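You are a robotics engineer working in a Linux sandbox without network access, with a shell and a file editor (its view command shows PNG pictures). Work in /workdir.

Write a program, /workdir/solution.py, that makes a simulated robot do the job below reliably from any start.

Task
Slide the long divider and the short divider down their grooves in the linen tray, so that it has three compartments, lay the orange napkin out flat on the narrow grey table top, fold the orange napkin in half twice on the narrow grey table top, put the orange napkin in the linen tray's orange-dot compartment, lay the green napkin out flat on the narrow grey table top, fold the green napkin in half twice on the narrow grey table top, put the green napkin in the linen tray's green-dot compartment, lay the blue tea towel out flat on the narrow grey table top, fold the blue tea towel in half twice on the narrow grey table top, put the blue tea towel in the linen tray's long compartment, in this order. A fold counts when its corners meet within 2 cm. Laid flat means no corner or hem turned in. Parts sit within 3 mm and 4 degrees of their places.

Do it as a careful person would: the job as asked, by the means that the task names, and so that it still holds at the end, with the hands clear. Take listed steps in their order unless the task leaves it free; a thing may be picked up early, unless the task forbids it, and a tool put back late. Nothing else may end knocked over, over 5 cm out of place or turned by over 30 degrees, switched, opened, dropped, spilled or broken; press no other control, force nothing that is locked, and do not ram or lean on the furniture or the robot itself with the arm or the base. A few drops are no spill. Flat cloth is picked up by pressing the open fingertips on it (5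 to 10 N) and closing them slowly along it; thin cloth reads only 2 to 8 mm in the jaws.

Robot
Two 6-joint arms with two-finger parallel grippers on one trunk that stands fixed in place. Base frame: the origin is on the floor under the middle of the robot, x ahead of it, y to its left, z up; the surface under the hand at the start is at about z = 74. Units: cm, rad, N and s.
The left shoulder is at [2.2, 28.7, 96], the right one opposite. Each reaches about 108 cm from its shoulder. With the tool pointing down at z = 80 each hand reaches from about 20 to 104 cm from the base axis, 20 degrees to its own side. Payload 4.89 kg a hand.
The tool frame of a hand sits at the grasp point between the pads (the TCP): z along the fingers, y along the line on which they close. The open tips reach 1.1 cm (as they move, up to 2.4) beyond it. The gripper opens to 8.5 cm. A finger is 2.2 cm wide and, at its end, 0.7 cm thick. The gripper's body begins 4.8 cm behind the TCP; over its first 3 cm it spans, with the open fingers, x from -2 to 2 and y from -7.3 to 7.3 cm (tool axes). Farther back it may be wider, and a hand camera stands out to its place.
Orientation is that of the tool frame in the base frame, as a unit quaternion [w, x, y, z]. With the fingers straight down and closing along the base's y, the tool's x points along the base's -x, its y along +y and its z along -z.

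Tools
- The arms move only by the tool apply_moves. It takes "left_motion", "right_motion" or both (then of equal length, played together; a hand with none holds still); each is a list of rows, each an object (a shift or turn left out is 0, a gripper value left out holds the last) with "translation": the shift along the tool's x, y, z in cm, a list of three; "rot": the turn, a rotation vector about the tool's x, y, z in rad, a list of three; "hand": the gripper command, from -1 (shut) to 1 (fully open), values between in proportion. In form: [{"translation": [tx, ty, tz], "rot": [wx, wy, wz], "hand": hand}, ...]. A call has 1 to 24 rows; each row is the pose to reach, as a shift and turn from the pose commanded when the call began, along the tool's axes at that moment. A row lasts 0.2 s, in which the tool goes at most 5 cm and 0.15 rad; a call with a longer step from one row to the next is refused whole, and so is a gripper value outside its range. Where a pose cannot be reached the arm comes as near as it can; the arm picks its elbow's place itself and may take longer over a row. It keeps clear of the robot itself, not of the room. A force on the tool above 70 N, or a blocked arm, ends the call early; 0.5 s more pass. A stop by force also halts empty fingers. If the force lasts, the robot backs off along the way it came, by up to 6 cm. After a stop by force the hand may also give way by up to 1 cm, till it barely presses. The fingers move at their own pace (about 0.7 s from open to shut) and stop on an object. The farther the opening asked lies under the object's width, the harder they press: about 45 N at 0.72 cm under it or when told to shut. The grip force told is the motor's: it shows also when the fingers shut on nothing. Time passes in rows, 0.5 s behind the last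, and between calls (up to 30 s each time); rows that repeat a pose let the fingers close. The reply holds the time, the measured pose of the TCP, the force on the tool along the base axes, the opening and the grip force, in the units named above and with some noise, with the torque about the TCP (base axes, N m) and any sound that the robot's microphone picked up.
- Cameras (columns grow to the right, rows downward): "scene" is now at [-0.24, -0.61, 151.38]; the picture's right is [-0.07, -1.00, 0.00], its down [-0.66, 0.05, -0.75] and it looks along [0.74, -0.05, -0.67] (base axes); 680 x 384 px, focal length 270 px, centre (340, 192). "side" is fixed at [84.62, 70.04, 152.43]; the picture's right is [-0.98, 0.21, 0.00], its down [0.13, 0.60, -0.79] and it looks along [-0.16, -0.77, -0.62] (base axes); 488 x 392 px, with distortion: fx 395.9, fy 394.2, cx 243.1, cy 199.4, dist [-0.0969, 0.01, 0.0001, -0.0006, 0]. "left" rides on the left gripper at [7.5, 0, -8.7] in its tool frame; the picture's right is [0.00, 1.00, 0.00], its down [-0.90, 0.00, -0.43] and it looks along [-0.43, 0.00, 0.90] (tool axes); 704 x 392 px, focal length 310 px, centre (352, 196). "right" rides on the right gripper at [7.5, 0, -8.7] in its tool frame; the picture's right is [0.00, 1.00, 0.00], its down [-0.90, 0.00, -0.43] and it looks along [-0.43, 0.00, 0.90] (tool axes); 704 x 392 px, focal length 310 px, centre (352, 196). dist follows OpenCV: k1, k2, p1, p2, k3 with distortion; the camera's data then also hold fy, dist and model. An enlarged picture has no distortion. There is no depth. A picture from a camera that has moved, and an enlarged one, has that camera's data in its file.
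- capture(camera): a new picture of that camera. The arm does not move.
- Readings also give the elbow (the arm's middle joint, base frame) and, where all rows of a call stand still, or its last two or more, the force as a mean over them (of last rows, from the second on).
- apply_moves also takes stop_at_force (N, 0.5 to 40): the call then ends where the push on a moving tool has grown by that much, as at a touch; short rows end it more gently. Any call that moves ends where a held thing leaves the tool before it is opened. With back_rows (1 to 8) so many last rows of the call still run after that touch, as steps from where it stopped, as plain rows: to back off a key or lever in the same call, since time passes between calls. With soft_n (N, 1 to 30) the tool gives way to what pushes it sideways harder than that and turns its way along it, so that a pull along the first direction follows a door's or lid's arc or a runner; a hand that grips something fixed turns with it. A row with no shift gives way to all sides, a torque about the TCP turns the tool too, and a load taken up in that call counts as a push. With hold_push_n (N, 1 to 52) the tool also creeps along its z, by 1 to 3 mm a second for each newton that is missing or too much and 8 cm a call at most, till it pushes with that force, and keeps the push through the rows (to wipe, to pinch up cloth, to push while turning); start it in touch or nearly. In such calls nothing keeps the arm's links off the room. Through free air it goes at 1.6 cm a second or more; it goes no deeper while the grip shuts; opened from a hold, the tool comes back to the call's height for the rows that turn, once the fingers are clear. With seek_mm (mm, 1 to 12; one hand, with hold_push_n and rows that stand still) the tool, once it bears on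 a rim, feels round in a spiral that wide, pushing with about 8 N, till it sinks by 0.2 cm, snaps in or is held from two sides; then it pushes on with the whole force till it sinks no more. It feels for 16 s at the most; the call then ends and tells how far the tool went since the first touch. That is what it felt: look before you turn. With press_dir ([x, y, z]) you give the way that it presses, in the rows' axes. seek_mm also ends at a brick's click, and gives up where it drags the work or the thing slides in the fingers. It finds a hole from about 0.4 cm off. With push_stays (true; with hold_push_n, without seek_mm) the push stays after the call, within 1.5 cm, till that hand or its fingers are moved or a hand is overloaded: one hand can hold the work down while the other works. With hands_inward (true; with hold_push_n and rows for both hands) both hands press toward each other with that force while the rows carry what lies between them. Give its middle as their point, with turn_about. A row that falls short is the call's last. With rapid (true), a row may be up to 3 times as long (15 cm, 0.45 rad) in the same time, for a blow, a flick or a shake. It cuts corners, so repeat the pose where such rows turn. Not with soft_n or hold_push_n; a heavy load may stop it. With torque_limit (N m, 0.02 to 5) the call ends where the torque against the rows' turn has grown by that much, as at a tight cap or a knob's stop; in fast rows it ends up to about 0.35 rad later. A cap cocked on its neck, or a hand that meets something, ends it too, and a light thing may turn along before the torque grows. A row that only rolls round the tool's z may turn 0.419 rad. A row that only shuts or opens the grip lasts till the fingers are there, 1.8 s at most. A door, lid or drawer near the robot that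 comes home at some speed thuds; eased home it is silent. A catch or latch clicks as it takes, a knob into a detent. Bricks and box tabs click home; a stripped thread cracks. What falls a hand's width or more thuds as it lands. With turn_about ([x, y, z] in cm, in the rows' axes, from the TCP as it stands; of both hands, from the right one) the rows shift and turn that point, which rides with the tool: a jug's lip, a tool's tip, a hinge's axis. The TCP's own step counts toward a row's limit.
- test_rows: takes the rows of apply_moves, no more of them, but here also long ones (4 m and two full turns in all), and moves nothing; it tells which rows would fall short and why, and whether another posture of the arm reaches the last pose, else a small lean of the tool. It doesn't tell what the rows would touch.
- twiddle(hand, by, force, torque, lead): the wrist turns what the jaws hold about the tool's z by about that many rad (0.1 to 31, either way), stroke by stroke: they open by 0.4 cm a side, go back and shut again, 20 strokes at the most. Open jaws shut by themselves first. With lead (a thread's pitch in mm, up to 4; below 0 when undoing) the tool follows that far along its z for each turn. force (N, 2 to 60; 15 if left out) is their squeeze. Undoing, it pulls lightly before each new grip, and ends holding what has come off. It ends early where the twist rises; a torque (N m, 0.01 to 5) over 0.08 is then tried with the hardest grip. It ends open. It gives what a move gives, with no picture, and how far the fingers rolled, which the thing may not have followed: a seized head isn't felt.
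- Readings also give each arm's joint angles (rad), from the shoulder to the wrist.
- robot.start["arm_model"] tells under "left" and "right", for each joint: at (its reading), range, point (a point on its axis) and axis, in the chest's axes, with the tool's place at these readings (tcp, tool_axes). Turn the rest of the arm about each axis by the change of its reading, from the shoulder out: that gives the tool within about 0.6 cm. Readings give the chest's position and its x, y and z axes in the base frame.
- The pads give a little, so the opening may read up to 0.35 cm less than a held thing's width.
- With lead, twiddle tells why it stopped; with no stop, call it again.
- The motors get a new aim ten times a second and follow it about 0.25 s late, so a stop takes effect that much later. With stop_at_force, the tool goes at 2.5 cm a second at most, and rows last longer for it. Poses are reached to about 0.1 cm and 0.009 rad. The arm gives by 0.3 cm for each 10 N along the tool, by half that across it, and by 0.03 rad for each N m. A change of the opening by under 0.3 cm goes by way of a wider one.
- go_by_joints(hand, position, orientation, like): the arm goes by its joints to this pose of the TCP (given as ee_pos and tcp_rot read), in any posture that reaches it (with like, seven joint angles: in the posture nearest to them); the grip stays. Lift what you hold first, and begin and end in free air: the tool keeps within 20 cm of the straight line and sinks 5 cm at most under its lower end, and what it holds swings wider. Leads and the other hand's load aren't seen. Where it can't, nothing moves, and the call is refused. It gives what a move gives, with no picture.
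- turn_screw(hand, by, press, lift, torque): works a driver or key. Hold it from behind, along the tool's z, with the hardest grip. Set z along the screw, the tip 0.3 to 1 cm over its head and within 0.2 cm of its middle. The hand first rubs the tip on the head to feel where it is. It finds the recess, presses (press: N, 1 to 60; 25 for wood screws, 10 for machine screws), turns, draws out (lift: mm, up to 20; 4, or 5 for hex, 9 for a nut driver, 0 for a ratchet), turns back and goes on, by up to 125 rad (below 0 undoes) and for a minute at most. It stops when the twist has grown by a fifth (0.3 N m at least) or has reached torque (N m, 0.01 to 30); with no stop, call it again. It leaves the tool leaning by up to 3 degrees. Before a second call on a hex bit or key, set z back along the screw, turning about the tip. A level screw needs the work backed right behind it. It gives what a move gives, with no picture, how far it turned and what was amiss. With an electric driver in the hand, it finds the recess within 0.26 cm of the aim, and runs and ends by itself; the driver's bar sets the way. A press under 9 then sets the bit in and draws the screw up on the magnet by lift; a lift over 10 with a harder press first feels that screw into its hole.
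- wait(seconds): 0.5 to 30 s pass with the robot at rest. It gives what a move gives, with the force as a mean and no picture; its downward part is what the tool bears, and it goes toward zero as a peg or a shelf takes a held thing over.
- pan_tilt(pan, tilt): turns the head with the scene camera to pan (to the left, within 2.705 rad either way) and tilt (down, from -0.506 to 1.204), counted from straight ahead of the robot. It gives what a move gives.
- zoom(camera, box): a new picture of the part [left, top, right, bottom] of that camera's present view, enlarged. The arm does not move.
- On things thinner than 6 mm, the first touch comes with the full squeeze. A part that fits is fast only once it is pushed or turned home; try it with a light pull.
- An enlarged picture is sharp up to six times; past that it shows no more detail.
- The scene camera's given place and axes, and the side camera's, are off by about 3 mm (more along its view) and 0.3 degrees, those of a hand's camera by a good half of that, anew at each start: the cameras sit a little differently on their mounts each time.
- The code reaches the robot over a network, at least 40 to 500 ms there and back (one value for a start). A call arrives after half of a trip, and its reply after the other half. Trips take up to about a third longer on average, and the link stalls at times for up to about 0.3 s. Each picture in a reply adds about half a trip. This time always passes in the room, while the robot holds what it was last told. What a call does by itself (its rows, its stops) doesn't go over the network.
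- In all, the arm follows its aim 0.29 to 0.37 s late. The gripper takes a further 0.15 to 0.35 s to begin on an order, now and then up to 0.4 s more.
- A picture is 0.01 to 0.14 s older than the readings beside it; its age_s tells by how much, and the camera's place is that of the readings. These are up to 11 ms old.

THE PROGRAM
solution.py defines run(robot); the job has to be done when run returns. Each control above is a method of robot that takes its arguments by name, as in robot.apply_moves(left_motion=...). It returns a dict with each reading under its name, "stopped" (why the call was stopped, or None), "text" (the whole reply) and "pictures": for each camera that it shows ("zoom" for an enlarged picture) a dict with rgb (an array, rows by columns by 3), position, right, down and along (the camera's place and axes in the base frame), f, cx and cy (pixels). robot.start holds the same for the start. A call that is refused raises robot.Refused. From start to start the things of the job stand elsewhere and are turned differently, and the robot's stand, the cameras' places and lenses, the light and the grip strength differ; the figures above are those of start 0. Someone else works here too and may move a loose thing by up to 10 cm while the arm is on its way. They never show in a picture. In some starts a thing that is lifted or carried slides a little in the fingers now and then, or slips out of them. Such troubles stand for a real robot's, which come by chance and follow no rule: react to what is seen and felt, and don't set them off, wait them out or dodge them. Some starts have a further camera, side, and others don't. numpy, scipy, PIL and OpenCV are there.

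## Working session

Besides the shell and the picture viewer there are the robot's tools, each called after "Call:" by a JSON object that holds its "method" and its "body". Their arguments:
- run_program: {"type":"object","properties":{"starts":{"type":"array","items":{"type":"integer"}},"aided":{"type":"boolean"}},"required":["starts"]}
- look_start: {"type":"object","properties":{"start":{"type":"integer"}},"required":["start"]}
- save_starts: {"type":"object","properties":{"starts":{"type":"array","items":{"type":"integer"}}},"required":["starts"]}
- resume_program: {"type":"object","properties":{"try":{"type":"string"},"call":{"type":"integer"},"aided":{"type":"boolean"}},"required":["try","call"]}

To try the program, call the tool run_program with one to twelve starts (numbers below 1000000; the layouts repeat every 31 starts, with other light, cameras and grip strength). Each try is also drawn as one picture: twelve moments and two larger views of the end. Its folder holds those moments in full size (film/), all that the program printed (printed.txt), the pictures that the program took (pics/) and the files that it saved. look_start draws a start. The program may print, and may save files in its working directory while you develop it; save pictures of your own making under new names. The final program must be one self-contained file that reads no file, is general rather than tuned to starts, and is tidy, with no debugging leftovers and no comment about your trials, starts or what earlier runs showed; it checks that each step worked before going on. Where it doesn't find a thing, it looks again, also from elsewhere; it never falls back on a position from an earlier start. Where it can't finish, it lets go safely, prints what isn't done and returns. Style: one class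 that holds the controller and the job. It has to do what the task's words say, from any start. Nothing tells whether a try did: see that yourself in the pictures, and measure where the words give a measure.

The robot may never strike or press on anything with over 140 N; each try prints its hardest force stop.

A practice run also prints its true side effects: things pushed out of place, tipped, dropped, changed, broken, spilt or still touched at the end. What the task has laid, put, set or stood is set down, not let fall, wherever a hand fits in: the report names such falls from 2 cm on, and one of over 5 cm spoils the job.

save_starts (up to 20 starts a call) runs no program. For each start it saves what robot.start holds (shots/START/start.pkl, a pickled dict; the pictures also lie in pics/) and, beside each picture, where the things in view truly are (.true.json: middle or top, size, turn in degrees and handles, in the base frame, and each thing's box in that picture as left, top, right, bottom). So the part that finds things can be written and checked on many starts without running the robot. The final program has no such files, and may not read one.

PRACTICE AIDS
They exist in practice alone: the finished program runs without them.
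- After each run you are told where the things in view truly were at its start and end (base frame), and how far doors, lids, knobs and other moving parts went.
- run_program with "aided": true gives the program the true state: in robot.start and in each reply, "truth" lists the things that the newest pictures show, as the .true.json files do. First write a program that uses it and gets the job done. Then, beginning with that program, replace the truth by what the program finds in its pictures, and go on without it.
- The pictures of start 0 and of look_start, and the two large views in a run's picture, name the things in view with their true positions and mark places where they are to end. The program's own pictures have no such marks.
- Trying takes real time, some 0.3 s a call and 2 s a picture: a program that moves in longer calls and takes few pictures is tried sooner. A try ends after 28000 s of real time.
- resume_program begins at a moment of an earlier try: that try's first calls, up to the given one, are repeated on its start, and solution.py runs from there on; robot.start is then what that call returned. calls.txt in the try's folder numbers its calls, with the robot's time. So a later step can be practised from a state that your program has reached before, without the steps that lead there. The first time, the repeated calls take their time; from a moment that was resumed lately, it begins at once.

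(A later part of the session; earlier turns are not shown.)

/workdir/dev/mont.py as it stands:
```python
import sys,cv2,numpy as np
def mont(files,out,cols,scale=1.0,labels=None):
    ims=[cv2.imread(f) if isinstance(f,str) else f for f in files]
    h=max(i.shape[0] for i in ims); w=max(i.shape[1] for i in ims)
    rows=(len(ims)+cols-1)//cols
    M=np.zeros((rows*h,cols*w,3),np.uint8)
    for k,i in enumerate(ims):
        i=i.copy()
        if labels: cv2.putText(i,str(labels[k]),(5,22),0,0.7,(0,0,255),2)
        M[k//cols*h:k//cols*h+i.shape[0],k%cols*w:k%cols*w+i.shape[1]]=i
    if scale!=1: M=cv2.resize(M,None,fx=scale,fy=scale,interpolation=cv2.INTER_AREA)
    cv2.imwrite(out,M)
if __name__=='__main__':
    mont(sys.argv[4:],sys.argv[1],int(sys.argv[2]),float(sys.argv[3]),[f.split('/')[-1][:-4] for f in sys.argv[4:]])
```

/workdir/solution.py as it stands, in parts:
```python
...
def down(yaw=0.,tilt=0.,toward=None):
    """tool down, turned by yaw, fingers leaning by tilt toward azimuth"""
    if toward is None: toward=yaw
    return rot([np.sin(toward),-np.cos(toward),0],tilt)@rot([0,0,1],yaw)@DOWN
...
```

View /workdir/dev/m1.png

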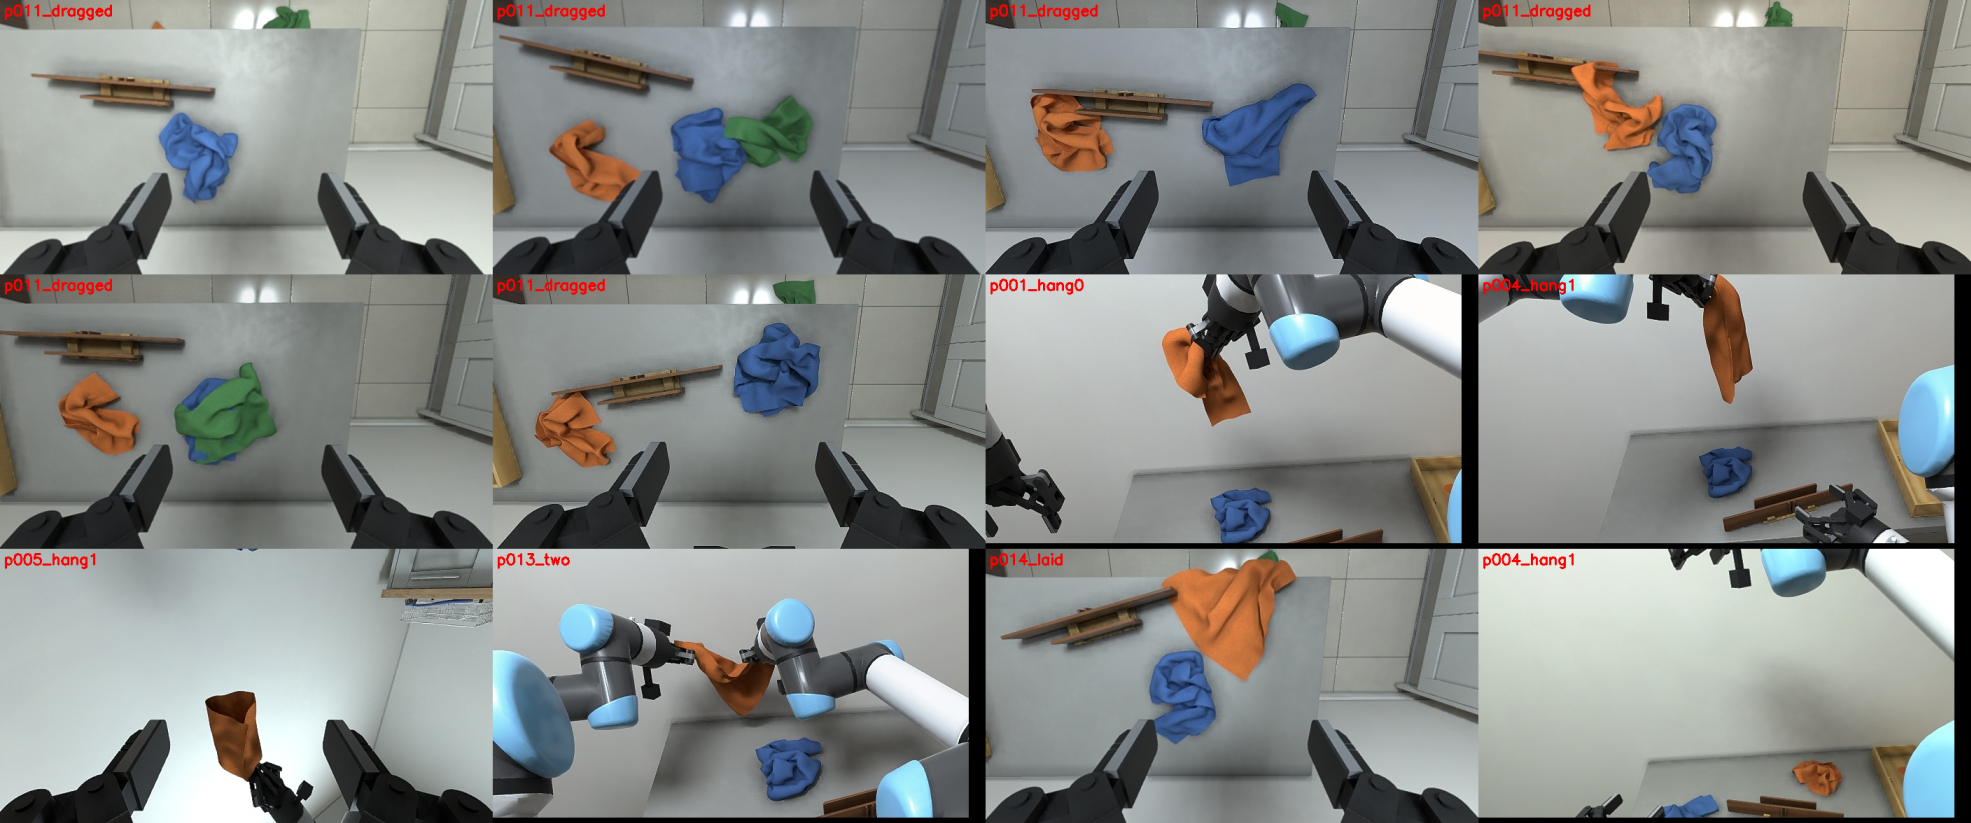

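```bash
cd /workdir; cat > dev/colors.py <<'E'
import pickle,numpy as np,cv2,sys
sys.path.insert(0,'dev')
from mont import mont
def gains(rgb):
    px=rgb[::3,::3].reshape(-1,3).astype(np.float32)
    px=px[(px.min(1)>50)&(px.max(1)<235)]
    g=np.ones(3,np.float32)
    for lim in (0.3,0.12):
        q=px*g; s=1-q.min(1)/q.max(1)
        m=np.median(q[s<lim]/q[s<lim].mean(1,keepdims=True),0); g=g/m
    return g
ims=[]; H=np.zeros((256,360))
for s in range(31):
    d=pickle.load(open(f'shots/{s}/start.pkl','rb'))
    for c in ('left','right','scene'):
        rgb=d['pictures'][c]['rgb']; g=gains(rgb)
        if c!='scene' or 1: print(s,c,g.round(2),end=' | ')
        f=rgb.astype(np.float32)*g/255
        hsv=cv2.cvtColor(f,cv2.COLOR_RGB2HSV)
        ok=(hsv[...,2]>0.12)
        if c!='scene': np.add.at(H,((hsv[...,1][ok]*255).astype(int).clip(0,255),hsv[...,0][ok].astype(int)%360),1)
        if c=='right' and s<20: ims.append(rgb[:,:,::-1])
    print()
H=np.log1p(H); H=(H/H.max()*400).clip(0,255).astype(np.uint8)
H=cv2.resize(cv2.applyColorMap(H[:,:260],cv2.COLORMAP_JET),None,fx=5,fy=2.5,interpolation=0)
for h in range(0,260,10): cv2.putText(H,str(h),(h*5,630),0,0.4,(255,255,255),1); cv2.line(H,(h*5,0),(h*5,640),(90,90,90),1)
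for s in range(1,10): cv2.line(H,(0,int(s*64)),(1300,int(s*64)),(90,90,90),1)
cv2.imwrite('dev/m1.png',H)
mont(ims,'dev/m2.png',4,0.6,list(range(20)))
E
python3 dev/colors.py | head -14
```

```text
0 left [1.01 0.98 1.01] | 0 right [1.02 0.97 1.01] | 0 scene [1.02 0.97 1.01] | 
1 left [1.   0.97 1.03] | 1 right [0.98 0.97 1.06] | 1 scene [0.96 0.97 1.08] | 
2 left [1.   0.97 1.03] | 2 right [1.02 0.96 1.01] | 2 scene [1.03 0.97 1.  ] | 
3 left [1.01 0.98 1.02] | 3 right [0.97 0.98 1.06] | 3 scene [1.04 0.98 0.99] | 
4 left [1.02 0.99 0.99] | 4 right [1.03 0.98 0.98] | 4 scene [0.99 0.99 1.02] | 
5 left [0.97 0.97 1.06] | 5 right [0.96 0.97 1.09] | 5 scene [0.99 0.97 1.05] | 
6 left [0.98 0.99 1.03] | 6 right [1.   0.98 1.02] | 6 scene [1.03 0.98 0.99] | 
7 left [1.03 0.99 0.98] | 7 right [0.98 1.01 1.02] | 7 scene [1.02 1.   0.98] | 
8 left [1.01 0.98 1.  ] | 8 right [1.02 0.98 1.01] | 8 scene [1.   0.99 1.01] | 
9 left [1.02 0.97 1.01] | 9 right [1.01 0.97 1.03] | 9 scene [1.05 0.97 0.98] | 
10 left [0.99 1.   1.01] | 10 right [0.92 0.99 1.11] | 10 scene [0.94 1.   1.07] | 
11 left [1.02 0.97 1.01] | 11 right [1.03 0.97 1.  ] | 11 scene [1.04 0.97 0.99] | 
12 left [1.   0.99 1.01] | 12 right [0.99 0.98 1.03] | 12 scene [1.03 0.98 0.99] | 
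13 left [1.   0.97 1.03] | 13 right [0.99 0.97 1.04] | 13 scene [1.   0.97 1.03] | 
```

View /workdir/dev/m1.png

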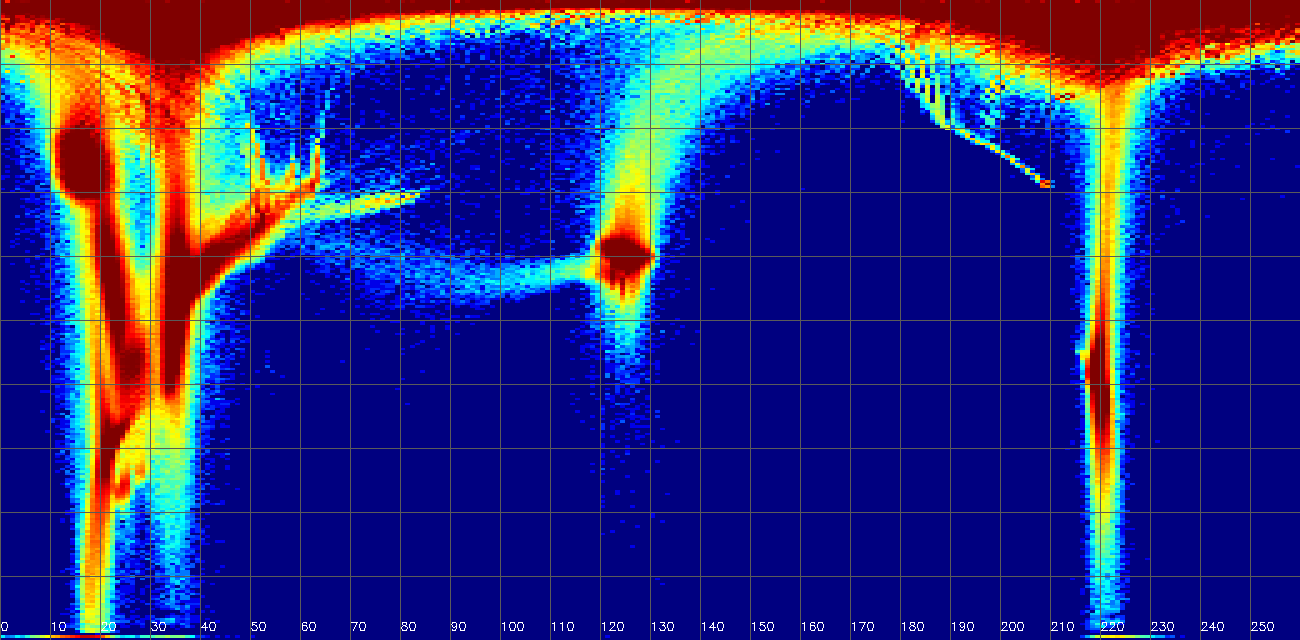

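View /workdir/dev/m2.png

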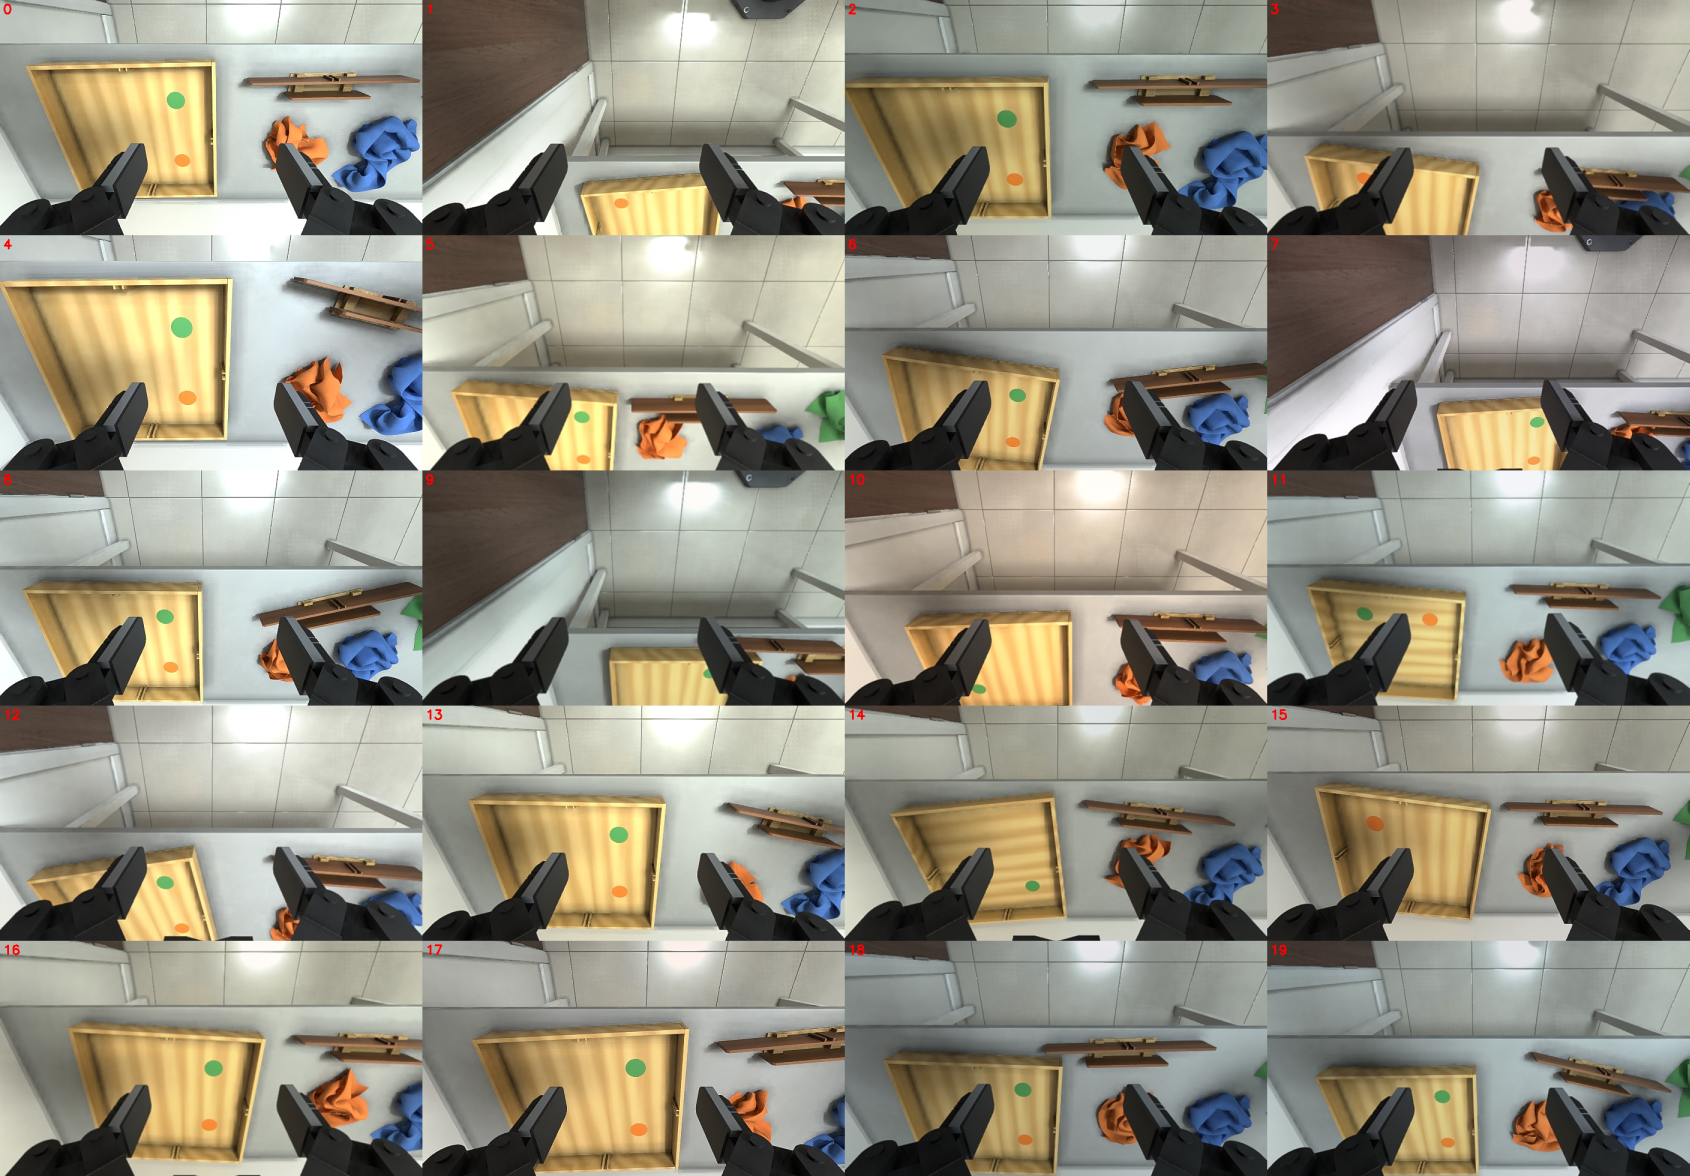

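```bash
cd /workdir; cat > src/a_head.py <<'E'
"""Fits the dividers into the linen tray, then flattens, folds and stows three cloths.

Lengths are in cm and angles in rad, in the robot's base frame. A hand's pose is the array
[x, y, z, yaw, lean_x, lean_y]: the place of the shut finger tips, the turn about the vertical,
and the way and angle by which the fingers lean from straight down.
"""
from collections import namedtuple
from itertools import combinations

import cv2
import numpy as np
from scipy import ndimage
from scipy.optimize import least_squares
from scipy.spatial.transform import Rotation

HANDS = ("left", "right")
SIDE = {"left": 1, "right": -1}
OTHER = {"left": "right", "right": "left"}

TABLE_Z = 74.0
TIP = 2.4                     # from the TCP to the shut finger tips
OPEN = 8.5
TOOL_DOWN = np.diag([-1.0, 1.0, -1.0])
CAMERA_AT = np.array([7.5, 0.0, -8.7])
ARM_BASE = {hand: np.array([6.0, 42.0 * SIDE[hand], 96.0]) for hand in HANDS}
UPPER_ARM, FOREARM, WRIST_OFFSET, WRIST_LINK, HAND_LENGTH = 42.5, 39.2, 13.4, 10.0, 26.6
MAX_STRETCH = 79.5            # from the shoulder to the end of the forearm
MAX_ROLL = 2.85               # of the last joint


class Trouble(Exception):
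    """A step did not work out."""


# ---------------------------------------------------------------- geometry

def wrap(angle, period=2 * np.pi):
    return (angle + period / 2) % period - period / 2


def norm(vector):
    return np.linalg.norm(vector, axis=-1)


def unit(vector):
    vector = np.asarray(vector, float)
    return vector / np.maximum(norm(vector), 1e-9)[..., None]


def heading(angle):
    return np.array([np.cos(angle), np.sin(angle)])


def bearing(vector):
    return np.arctan2(vector[..., 1], vector[..., 0])


def cross2(a, b):
    return a[..., 0] * b[..., 1] - a[..., 1] * b[..., 0]


def at_height(points, z):
    points = np.asarray(points, float)[..., :2]
    return np.concatenate([points, np.broadcast_to(z, points.shape[:-1])[..., None]], -1)


def placed(place, points):
    """Points given in the frame of a thing at place = (x, y, yaw), in the base frame."""
    points = np.array(points, float)
    c, s = heading(place[2])
    points[..., :2] = points[..., :2] @ np.array([[c, s], [-s, c]]) + place[:2]
    return points


def rectangle(length, width):
    return np.array([[1, 1], [-1, 1], [-1, -1], [1, -1]]) * [length / 2, width / 2]


def pose(xy, z, yaw=0.0, lean=(0.0, 0.0)):
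    return np.array([xy[0], xy[1], z, yaw, lean[0], lean[1]], float)


def shifted(poses, dx=0.0, dy=0.0, dz=0.0):
    return poses + np.array([dx, dy, dz, 0, 0, 0])


def tool_axes(poses):
    """Rotation matrices of the tool frame."""
    poses = np.asarray(poses, float)
    zero = np.zeros_like(poses[..., 0])
    lean = Rotation.from_rotvec(np.stack([poses[..., 5], -poses[..., 4], zero], -1))
    turn = Rotation.from_rotvec(np.stack([zero, zero, poses[..., 3]], -1))
    return (lean * turn).as_matrix() @ TOOL_DOWN


def pose_of(hand, tcp, axes):
    """The pose of a hand whose tool frame has this origin and these axes."""
    along = axes[:, 2]
    lean = unit(along[:2]) * np.arctan2(norm(along[:2]), -along[2])
    turn = Rotation.from_rotvec([-lean[1], lean[0], 0]).as_matrix() @ axes @ TOOL_DOWN
    tips = tcp + TIP * along
    outward = arm_bearing(hand, tips - HAND_LENGTH * along)
    return pose(tips, tips[2], outward + wrap(bearing(turn[:, 0]) - outward), lean)


def arm_bearing(hand, wrist):
    """The direction of the upright plane in which the arm lies with its wrist there."""
    offset = np.asarray(wrist)[..., :2] - ARM_BASE[hand][:2]
    return bearing(offset) + SIDE[hand] * np.arcsin(np.minimum(1, WRIST_OFFSET / norm(offset)))


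Arm = namedtuple("Arm", "axes wrist link outward sideways stretch roll")


def arm_at(hand, poses):
    """How the arm stands at these poses."""
    axes = tool_axes(poses)
    wrist = poses[..., :3] - HAND_LENGTH * axes[..., 2]
    angle = arm_bearing(hand, wrist)
    outward = at_height(np.moveaxis(heading(angle), 0, -1), 0.0)
    sideways = np.cross([0, 0, 1], outward)
    link = unit(np.cross(axes[..., 2], sideways))
    end = wrist - WRIST_LINK * link - ARM_BASE[hand]
    stretch = np.hypot((end * outward).sum(-1), end[..., 2])
    roll = np.arctan2((link * axes[..., 1]).sum(-1), -(link * axes[..., 0]).sum(-1))
    rough = poses[..., 3] - angle
    return Arm(axes, wrist, link, outward, sideways * SIDE[hand], stretch, rough + wrap(roll - rough))


def within_reach(hand, poses):
    """These poses, with the fingers leaning outward wherever the arm would fall short."""
    poses = np.array(poses, float)
    for _ in range(12):
        excess = np.maximum(arm_at(hand, poses).stretch - MAX_STRETCH, 0)
        if np.all(excess < 0.1):
            break
        away = unit(poses[..., :2] - ARM_BASE[hand][:2])
        poses[..., 4:] += away * np.minimum(excess / 25, 0.2)[..., None]
    return poses


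def arm_spheres(hand, poses, gap):
    """Centres and radii of spheres that cover the hand, the wrist and the forearm."""
    arm = arm_at(hand, poses)
    parts = [(7.5, 0, -11.1, 2.7), (4.5, 0, -14, 2.0), (0, 0, -11.5, 3.8), (0, 0, -15.5, 4.2),
             (0, 0, -20, 4.3), (0, 0, -25, 5.5), (0, 0, -29, 5.5)]
    for side in (1, -1):
        parts += [(0, side * (gap / 2 + 0.4), -1.3, 1.2), (0, side * (gap / 2 + 1.2), -4.5, 1.5),
                  (0, side * (4.4 + 0.11 * gap), -9, 2.1)]
    parts = np.array(parts)
    centres = poses[..., None, :3] + parts[:, :3] @ np.swapaxes(arm.axes, -1, -2)
    joint = arm.wrist - WRIST_LINK * arm.link
    end = joint + WRIST_OFFSET * arm.sideways
    span = unit(end - ARM_BASE[hand])
    upward = np.cross(span, arm.sideways * SIDE[hand])
    bend = np.arccos(np.clip((arm.stretch ** 2 + FOREARM ** 2 - UPPER_ARM ** 2)
                             / (2 * arm.stretch * FOREARM), -1, 1))[..., None]
    to_elbow = np.sin(bend) * upward - np.cos(bend) * span
    links = [joint + 4 * arm.link, joint - 2 * arm.link, (joint + end) / 2, end]
    links += [end + k * to_elbow for k in (7, 14, 21, 28)]
    return (np.concatenate([centres, np.stack(links, -2)], -2),
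            np.concatenate([parts[:, 3], [5.5] * 4, [4.8] * 4]))


def arm_clearance(left, right, gap=OPEN):
    """The least distance between the two arms at these poses."""
    (a, a_radii), (b, b_radii) = arm_spheres("left", left, gap), arm_spheres("right", right, gap)
    return (norm(a[..., None, :] - b[..., None, :, :]) - a_radii[:, None] - b_radii).min((-1, -2))

E
cat > src/b_motion.py <<'E'

class LinenJob:
    """The controller and the job."""

    def __init__(self, robot):
        self.robot = robot
        self.readings = robot.start
        self.white = {name: white_balance(picture["rgb"])
                      for name, picture in robot.start["pictures"].items()}
        self.mount = {name: np.zeros(6) for name in self.white}
        self.setup()

    # ------------------------------------------------------------ moving

    def command(self, name, **arguments):
        reply = getattr(self.robot, name)(**arguments)
        if "left_ee_pos" in reply:
            self.readings = reply
        return reply

    def tool_frame(self, hand):
        axes = Rotation.from_quat(np.roll(self.readings[hand + "_tcp_rot"], -1)).as_matrix()
        return np.array(self.readings[hand + "_ee_pos"], float), axes

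    def where(self, hand):
        return pose_of(hand, *self.tool_frame(hand))

    def gap(self, hand):
        return self.readings[hand + "_finger_gap"]

    def force(self, hand):
        return np.array(self.readings.get(hand + "_mean force", self.readings[hand + "_contact_force"]))

    def rows(self, hand, poses, gaps):
        """Rows of apply_moves through these poses, from where the hand is now."""
        origin, start = self.tool_frame(hand)
        axes = tool_axes(poses)
        shifts = (poses[:, :3] - TIP * axes[:, :, 2] - origin) @ start
        turns = Rotation.from_matrix(start.T @ axes)
        rows, shift, turn = [], np.zeros(3), Rotation.identity()
        for k, gap in enumerate(gaps):
            step, twist = shifts[k] - shift, (turn.inv() * turns[k]).as_rotvec()
            shift = shift + unit(step) * min(norm(step), 4.97)
            turn = turn * Rotation.from_rotvec(unit(twist) * min(norm(twist), 0.149))
            rows.append({"translation": shift.round(4).tolist(), "rot": turn.as_rotvec().round(5).tolist()})
            if gap is not None:
                rows[-1]["hand"] = float(np.clip(2 * gap / OPEN - 1, -1, 1))
        return rows

    def play(self, tracks, **options):
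        """Plays tracks, hand -> (poses, gaps). Returns why they were stopped, or None."""
        count = max(len(poses) for poses, _ in tracks.values())
        for first in range(0, count, 24):
            part = slice(first, first + 24)
            motions = {hand + "_motion": self.rows(hand, np.array(poses)[part], gaps[part])
                       for hand, (poses, gaps) in tracks.items()}
            stopped = self.command("apply_moves", **motions, **options)["stopped"]
            if stopped:
                return stopped
        return None

    def plan(self, routes, speed):
        """Tracks of equal length through routes, hand -> waypoints; a waypoint is a pose, or
        (pose, gap). The hands reach their k-th waypoints together, at `speed` cm/s at most."""
        last = {hand: self.where(hand) for hand in routes}
        tracks = {hand: ([], []) for hand in routes}
        fine = np.linspace(0, 1, 21)
        for k in range(max(map(len, routes.values()))):
            legs, cost = {}, np.full(len(fine) - 1, 1e-6)
            for hand, route in routes.items():
                waypoint = route[min(k, len(route) - 1)]
                goal, gap = waypoint if isinstance(waypoint, tuple) else (waypoint, None)
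                leg = within_reach(hand, last[hand] + fine[:, None] * (goal - last[hand]))
                axes = tool_axes(leg)
                turns = Rotation.from_matrix(np.swapaxes(axes[:-1], 1, 2) @ axes[1:]).magnitude()
                steps = norm(np.diff(leg[:, :3] - TIP * axes[:, :, 2], axis=0))
                cost = np.max([cost, steps / (0.2 * speed), turns / 0.145], axis=0)
                legs[hand], last[hand] = (leg, gap), goal
            spent = np.concatenate([[0], np.cumsum(cost)])
            marks = np.linspace(0, spent[-1], int(np.ceil(spent[-1])) + 1)[1:]
            for hand, (leg, gap) in legs.items():
                tracks[hand][0].extend(np.array([np.interp(marks, spent, column) for column in leg.T]).T)
                tracks[hand][1].extend([gap] * len(marks))
        return tracks

    def clearance(self, tracks):
        """The least distance between the arms along these tracks."""
        poses = [np.array(tracks[hand][0]) if hand in tracks else self.where(hand) for hand in HANDS]
        gaps = [self.gap(hand) for hand in HANDS]
        gaps += [gap for _, wanted in tracks.values() for gap in wanted if gap is not None]
        return arm_clearance(*poses, max(gaps)).min()

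    def move(self, speed=24.0, **routes):
        """Moves the hands through free air; raises Trouble where they do not get there."""
        tracks = self.plan(routes, speed)
        now = arm_clearance(self.where("left"), self.where("right"))
        if self.clearance(tracks) < min(0.0, now - 0.5):
            raise Trouble("the arms would meet")
        stopped = self.play(tracks)
        if stopped:
            raise Trouble(stopped)
        for hand, (poses, _) in tracks.items():
            if norm(self.where(hand)[:3] - poses[-1][:3]) > 2:
                raise Trouble(f"the {hand} hand fell short")

    def feel(self, hand, goal, force, speed=2.5):
        """Moves a hand toward a pose till it meets this force. Returns whether it did."""
        return bool(self.play(self.plan({hand: [goal]}, speed), stop_at_force=force))

    def set_gap(self, gap, *hands):
        self.play({hand: ([self.where(hand)], [gap]) for hand in hands})

    # ------------------------------------------------------------ looking

    def look(self, camera):
        picture = self.command("capture", camera=camera)["pictures"][camera]
        return View(picture, self.white[camera], self.mount[camera])

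    def look_closely(self, camera, box):
        picture = self.command("zoom", camera=camera, box=[int(v) for v in box])["pictures"]["zoom"]
        return View(picture, self.white[camera], self.mount[camera])

    @staticmethod
    def viewpoint(hand, target, height, yaw, slant=0.3):
        """The pose from which the hand's camera sees a point of the table `slant` ahead."""
        camera = np.asarray(target[:2]) - heading(yaw) * height * np.tan(slant)
        return pose(camera + heading(yaw) * CAMERA_AT[0], TABLE_Z + height + CAMERA_AT[2] - TIP, yaw)
E
cat > src/a_view.py <<'E'

# ---------------------------------------------------------------- pictures

def white_balance(rgb):
    """Channel gains that turn the nearly grey parts of a picture grey."""
    pixels = rgb[::3, ::3].reshape(-1, 3).astype(np.float32)
    pixels = pixels[(pixels.min(1) > 50) & (pixels.max(1) < 235)]
    gains = np.ones(3, np.float32)
    for limit in (0.3, 0.12):
        greys = pixels * gains
        greys = greys[greys.min(1) > (1 - limit) * greys.max(1)]
        if len(greys) > 100:
            gains /= np.median(greys / greys.mean(1, keepdims=True), 0)
    return gains


class View:
    """A picture with its camera. `mount` corrects the camera's place (a shift and a turn)."""

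    def __init__(self, picture, white, mount):
        self.rgb = picture["rgb"].astype(np.float32) * white / 255
        self.hue, self.saturation, self.value = cv2.split(cv2.cvtColor(self.rgb, cv2.COLOR_RGB2HSV))
        self.focal = picture["f"]
        self.centre = np.array([picture["cx"], picture["cy"]]) - 0.5
        self.told_position = np.array(picture["position"], float)
        self.told_axes = np.array([picture[k] for k in ("right", "down", "along")], float).T
        self.correct(mount)

    def correct(self, mount):
        self.position = self.told_position + self.told_axes @ mount[:3]
        self.axes = self.told_axes @ Rotation.from_rotvec(mount[3:]).as_matrix()

    def project(self, points):
        local = (np.asarray(points) - self.position) @ self.axes
        return self.centre + self.focal * local[..., :2] / np.maximum(local[..., 2:], 1e-3)

    def rays(self, pixels):
        return unit(at_height((np.asarray(pixels) - self.centre) / self.focal, 1.0) @ self.axes.T)

    def on_plane(self, pixels, z):
        rays = self.rays(pixels)
        return self.position[:2] + rays[..., :2] * (z - self.position[2]) / np.minimum(rays[..., 2:], -1e-3)

    def sample(self, image, pixels, outside=0.0):
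        coordinates = np.moveaxis(np.asarray(pixels)[..., ::-1], -1, 0)
        return ndimage.map_coordinates(np.asarray(image, np.float32), coordinates, order=1, cval=outside)

E
cat > src/z_dev.py <<'E'

import time, json, traceback
STARTS={(81.7,-57.0):0,(83.5,-62.6):1,(82.7,-57.8):2,(82.7,-62.4):3,(81.3,-57.6):4,(82.3,-64.7):5,(84.8,-63.9):6,(81.9,-59.8):7,(81.3,-58.1):8,(82.6,-56.0):9,(83.2,-55.7):10,(83.8,-66.3):11,(84.5,-72.0):12,(82.3,-59.2):13,(83.1,-60.2):14,(82.8,-67.0):15,(82.5,-59.1):16,(81.8,-58.0):17,(84.6,-55.6):18,(85.8,-57.3):19,(81.7,-56.9):20,(83.2,-60.3):21,(82.8,-65.2):22,(82.8,-58.3):23,(80.9,-72.8):24,(84.0,-57.9):25,(83.2,-59.5):26,(85.8,-59.2):27,(82.6,-56.3):28,(83.0,-63.5):29,(82.9,-55.8):30}
class Dev(LinenJob):
    def __init__(self,robot):
        self.T={}; self.t0=time.time(); self.f=open('log.txt','w'); self.np=0; self.nc=0; self.tag=''
        self.readings=robot.start
        self.take_truth(robot.start)
        if 'linen tray' in self.T:
            c=self.T['linen tray']['centre']
            self.layout=STARTS[min(STARTS,key=lambda k:np.hypot(k[0]-c[0],k[1]-c[1]))]
        super().__init__(robot)
    def take_truth(self,r):
        for t in r.get('truth',[]): self.T[t['name']]=t
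    def note(self,*a):
        def f(x):
            if isinstance(x,(np.ndarray,float,np.floating)): return np.round(np.asarray(x,float),2).tolist()
            if isinstance(x,dict): return {k:f(v) for k,v in x.items()}
            if isinstance(x,(list,tuple)): return [f(v) for v in x]
            return x
        print(f"{self.readings.get('clock',0):6.1f} {time.time()-self.t0:5.0f} c{self.nc} p{self.np}",*[f(x) for x in a],file=self.f,flush=True)
    def command(self,name,**kw):
        r=super().command(name,**kw); self.nc+=1
        self.take_truth(r)
        if r.get('stopped') and 'by as much as was asked' not in r['stopped']: self.note('   STOP',r['stopped'][:140])
        for k in r:
            if 'sound' in k or 'heard' in k: self.note('   SOUND',r[k])
        if name in ('capture','zoom'):
            pic=list(r['pictures'].values())[0]; self.np+=1
            import sys
            fr=sys._getframe(2); fn=fr.f_code.co_name
            n=f"p{self.np:03d}_{kw['camera']}{'Z' if name=='zoom' else ''}_{self.tag or fn}"
            cv2.imwrite(n+'.png',pic['rgb'][:,:,::-1],[cv2.IMWRITE_PNG_COMPRESSION,1])
            meta={k:(v.tolist() if isinstance(v,np.ndarray) else v) for k,v in pic.items() if k!='rgb'}
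            meta['truth']=self.T; meta['now']={k:v for k,v in self.readings.items() if k.startswith(('left_','right_','clock'))}
            meta['white']=self.white[kw['camera']].tolist(); meta['mount']=self.mount[kw['camera']].tolist()
            json.dump(meta,open(n+'.json','w'))
        return r
    def show(self,tag,*hs):
        n=self.readings
        for h in hs: self.note(tag,h,self.where(h),'F',self.force(h),'gap',n[h+'_finger_gap'],'gf',n[h+'_grip_force'])
    def zoom_at(self,view,camera,point,half):
        u,v=view.project(point); h,w=view.hue.shape
        hh=max(view.focal*half/norm(np.asarray(point)-view.position),h/12); hw=hh*w/h
        u=np.clip(u,hw,w-hw); v=np.clip(v,hh,h-hh)
        return self.look_closely(camera,[u-hw,v-hh,u+hw,v+hh])
    def corners(self,name): return np.array(self.T[name]['corners'])
E
cat > src/e4.py <<'E'
LinenJob.setup=lambda s:None
def run(robot):
    b=Dev(robot)
    t=b.T['linen tray']; place=np.array([*t['centre'][:2],np.radians(t['yaw'])])
    s=b.T['divider stand']; sp=np.array([*s['centre'][:2],np.radians(s['yaw'])])
    b.move(left=[(b.viewpoint('left',[82,8],48,0,0.4),OPEN)],right=[(b.viewpoint('right',[82,-55],52,0,0.35),OPEN)])
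    b.look('left'); b.look('right'); b.look('scene')
    b.move(left=[pose([52,35],105)])
    out=arm_bearing('right',place[:2])
    for yaw in (-1.57,0,1.57):
        b.move(right=[b.viewpoint('right',place,36,out+yaw,0.28)]); v=b.look('right')
    for k,pt in enumerate([(-0.4,17.3,78),(-0.4,-17.3,78),(-17.9,0,78)]):
        b.zoom_at(v,'right',placed(place,pt),1.5)
    for yaw,h in ((1.57,30),(0,28),(-1.57,30)):
        b.move(right=[b.viewpoint('right',sp[:2]+[0,0],h,sp[2]+yaw,0.3 if yaw else 0)]); v=b.look('right')
    L=b.T['long divider']; lp=np.array([*L['centre'][:2],np.radians(L['yaw'])])
    b.move(right=[b.viewpoint('right',lp[:2]+[0,-10],20,lp[2],0.7)]); v=b.look('right')
    b.zoom_at(v,'right',placed(lp,(0,-16.5,77)),3.5)
    b.zoom_at(v,'right',placed(lp,(0,0,77)),3.5)
E
cat src/a_head.py src/a_view.py src/b_motion.py src/z_dev.py src/e4.py > solution.py
cat > dev/fake.py <<'E'
"""A kinematic stand-in for the robot, to catch slips in the code before a real try."""
import pickle,json,glob,numpy as np,os,sys,importlib.util
from scipy.spatial.transform import Rotation as Rot
class Fake:
    class Refused(Exception): pass
    def __init__(s,k):
        s.start=pickle.load(open(f'/workdir/shots/{k}/start.pkl','rb'))
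        th={}
        for f in glob.glob(f'/workdir/shots/{k}/pics/*.true.json'):
            for t in json.load(open(f))['things']: th[t['name']]=t
        s.start['truth']=list(th.values()); s.r={k:v for k,v in s.start.items() if k!='pictures'}
    def apply_moves(s,**kw):
        s.r=dict(s.r)
        for h in ('left','right'):
            rows=kw.get(h+'_motion')
            if not rows: continue
            assert 1<=len(rows)<=24
            R=Rot.from_quat(np.roll(s.r[h+'_tcp_rot'],-1)); p=np.array(s.r[h+'_ee_pos'])
            s.r[h+'_ee_pos']=(p+R.apply(rows[-1]['translation'])).tolist(); s.r[h+'_tcp_rot']=np.roll((R*Rot.from_rotvec(rows[-1]['rot'])).as_quat(),1).tolist()
            for r in rows:
                if 'hand' in r: s.r[h+'_finger_gap']=max(0.15,(r['hand']+1)*4.25); s.r[h+'_grip_force']=30*(r['hand']<-0.9)
            n=len(rows)
        s.r['clock']+=0.2*n+0.8
        return s.r
    def wait(s,seconds): return s.r
    def pan_tilt(s,**k): return s.r
    def capture(s,camera): return {'stopped':None,'pictures':{camera:s.start['pictures'][camera]}}
    def zoom(s,camera,box): return {'stopped':None,'pictures':{'zoom':s.start['pictures'][camera]}}
if __name__=='__main__':
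    sp=importlib.util.spec_from_file_location('sol','/workdir/solution.py'); m=importlib.util.module_from_spec(sp); sp.loader.exec_module(m)
    os.makedirs('/tmp/fake',exist_ok=True); os.chdir('/tmp/fake')
    for k in map(int,sys.argv[1:]):
        for f in glob.glob('p*'): os.remove(f)
        f=Fake(k); m.run(f); print(k,'ok',f.r['clock'])
E
time python3 dev/fake.py 0 9 12 24
```

```text
0 ok 25.400000000000002
9 ok 26.200000000000003
12 ok 26.2Traceback (most recent call last):
  File "/workdir/dev/fake.py", line 34, in <module>
    f=Fake(k); m.run(f); print(k,'ok',f.r['clock'])
               ~~~~~^^^
  File "/workdir/solution.py", line 395, in run
    s=b.T['divider stand']; sp=np.array([*s['centre'][:2],np.radians(s['yaw'])])
      ~~~^^^^^^^^^^^^^^^^^
KeyError: 'divider stand'

real	0m1.751s
user	0m1.676s
sys	0m0.153s
```

```bash
cd /workdir; python3 - <<'E'
s=open('src/e4.py').read()
line="    s=b.T['divider stand']; sp=np.array([*s['centre'][:2],np.radians(s['yaw'])])\n"
s=s.replace(line,'').replace("    b.move(left=[pose([52,35],105)])\n","    b.move(left=[pose([52,35],105)])\n"+line)
open('src/e4.py','w').write(s)
E
cat src/a_head.py src/a_view.py src/b_motion.py src/z_dev.py src/e4.py > solution.py; python3 dev/fake.py 0 1 3 9 12
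```

```text
0 ok 25.400000000000002
1 ok 26.6
3 ok 26.2
9 ok 26.200000000000003
12 ok 26.2
```

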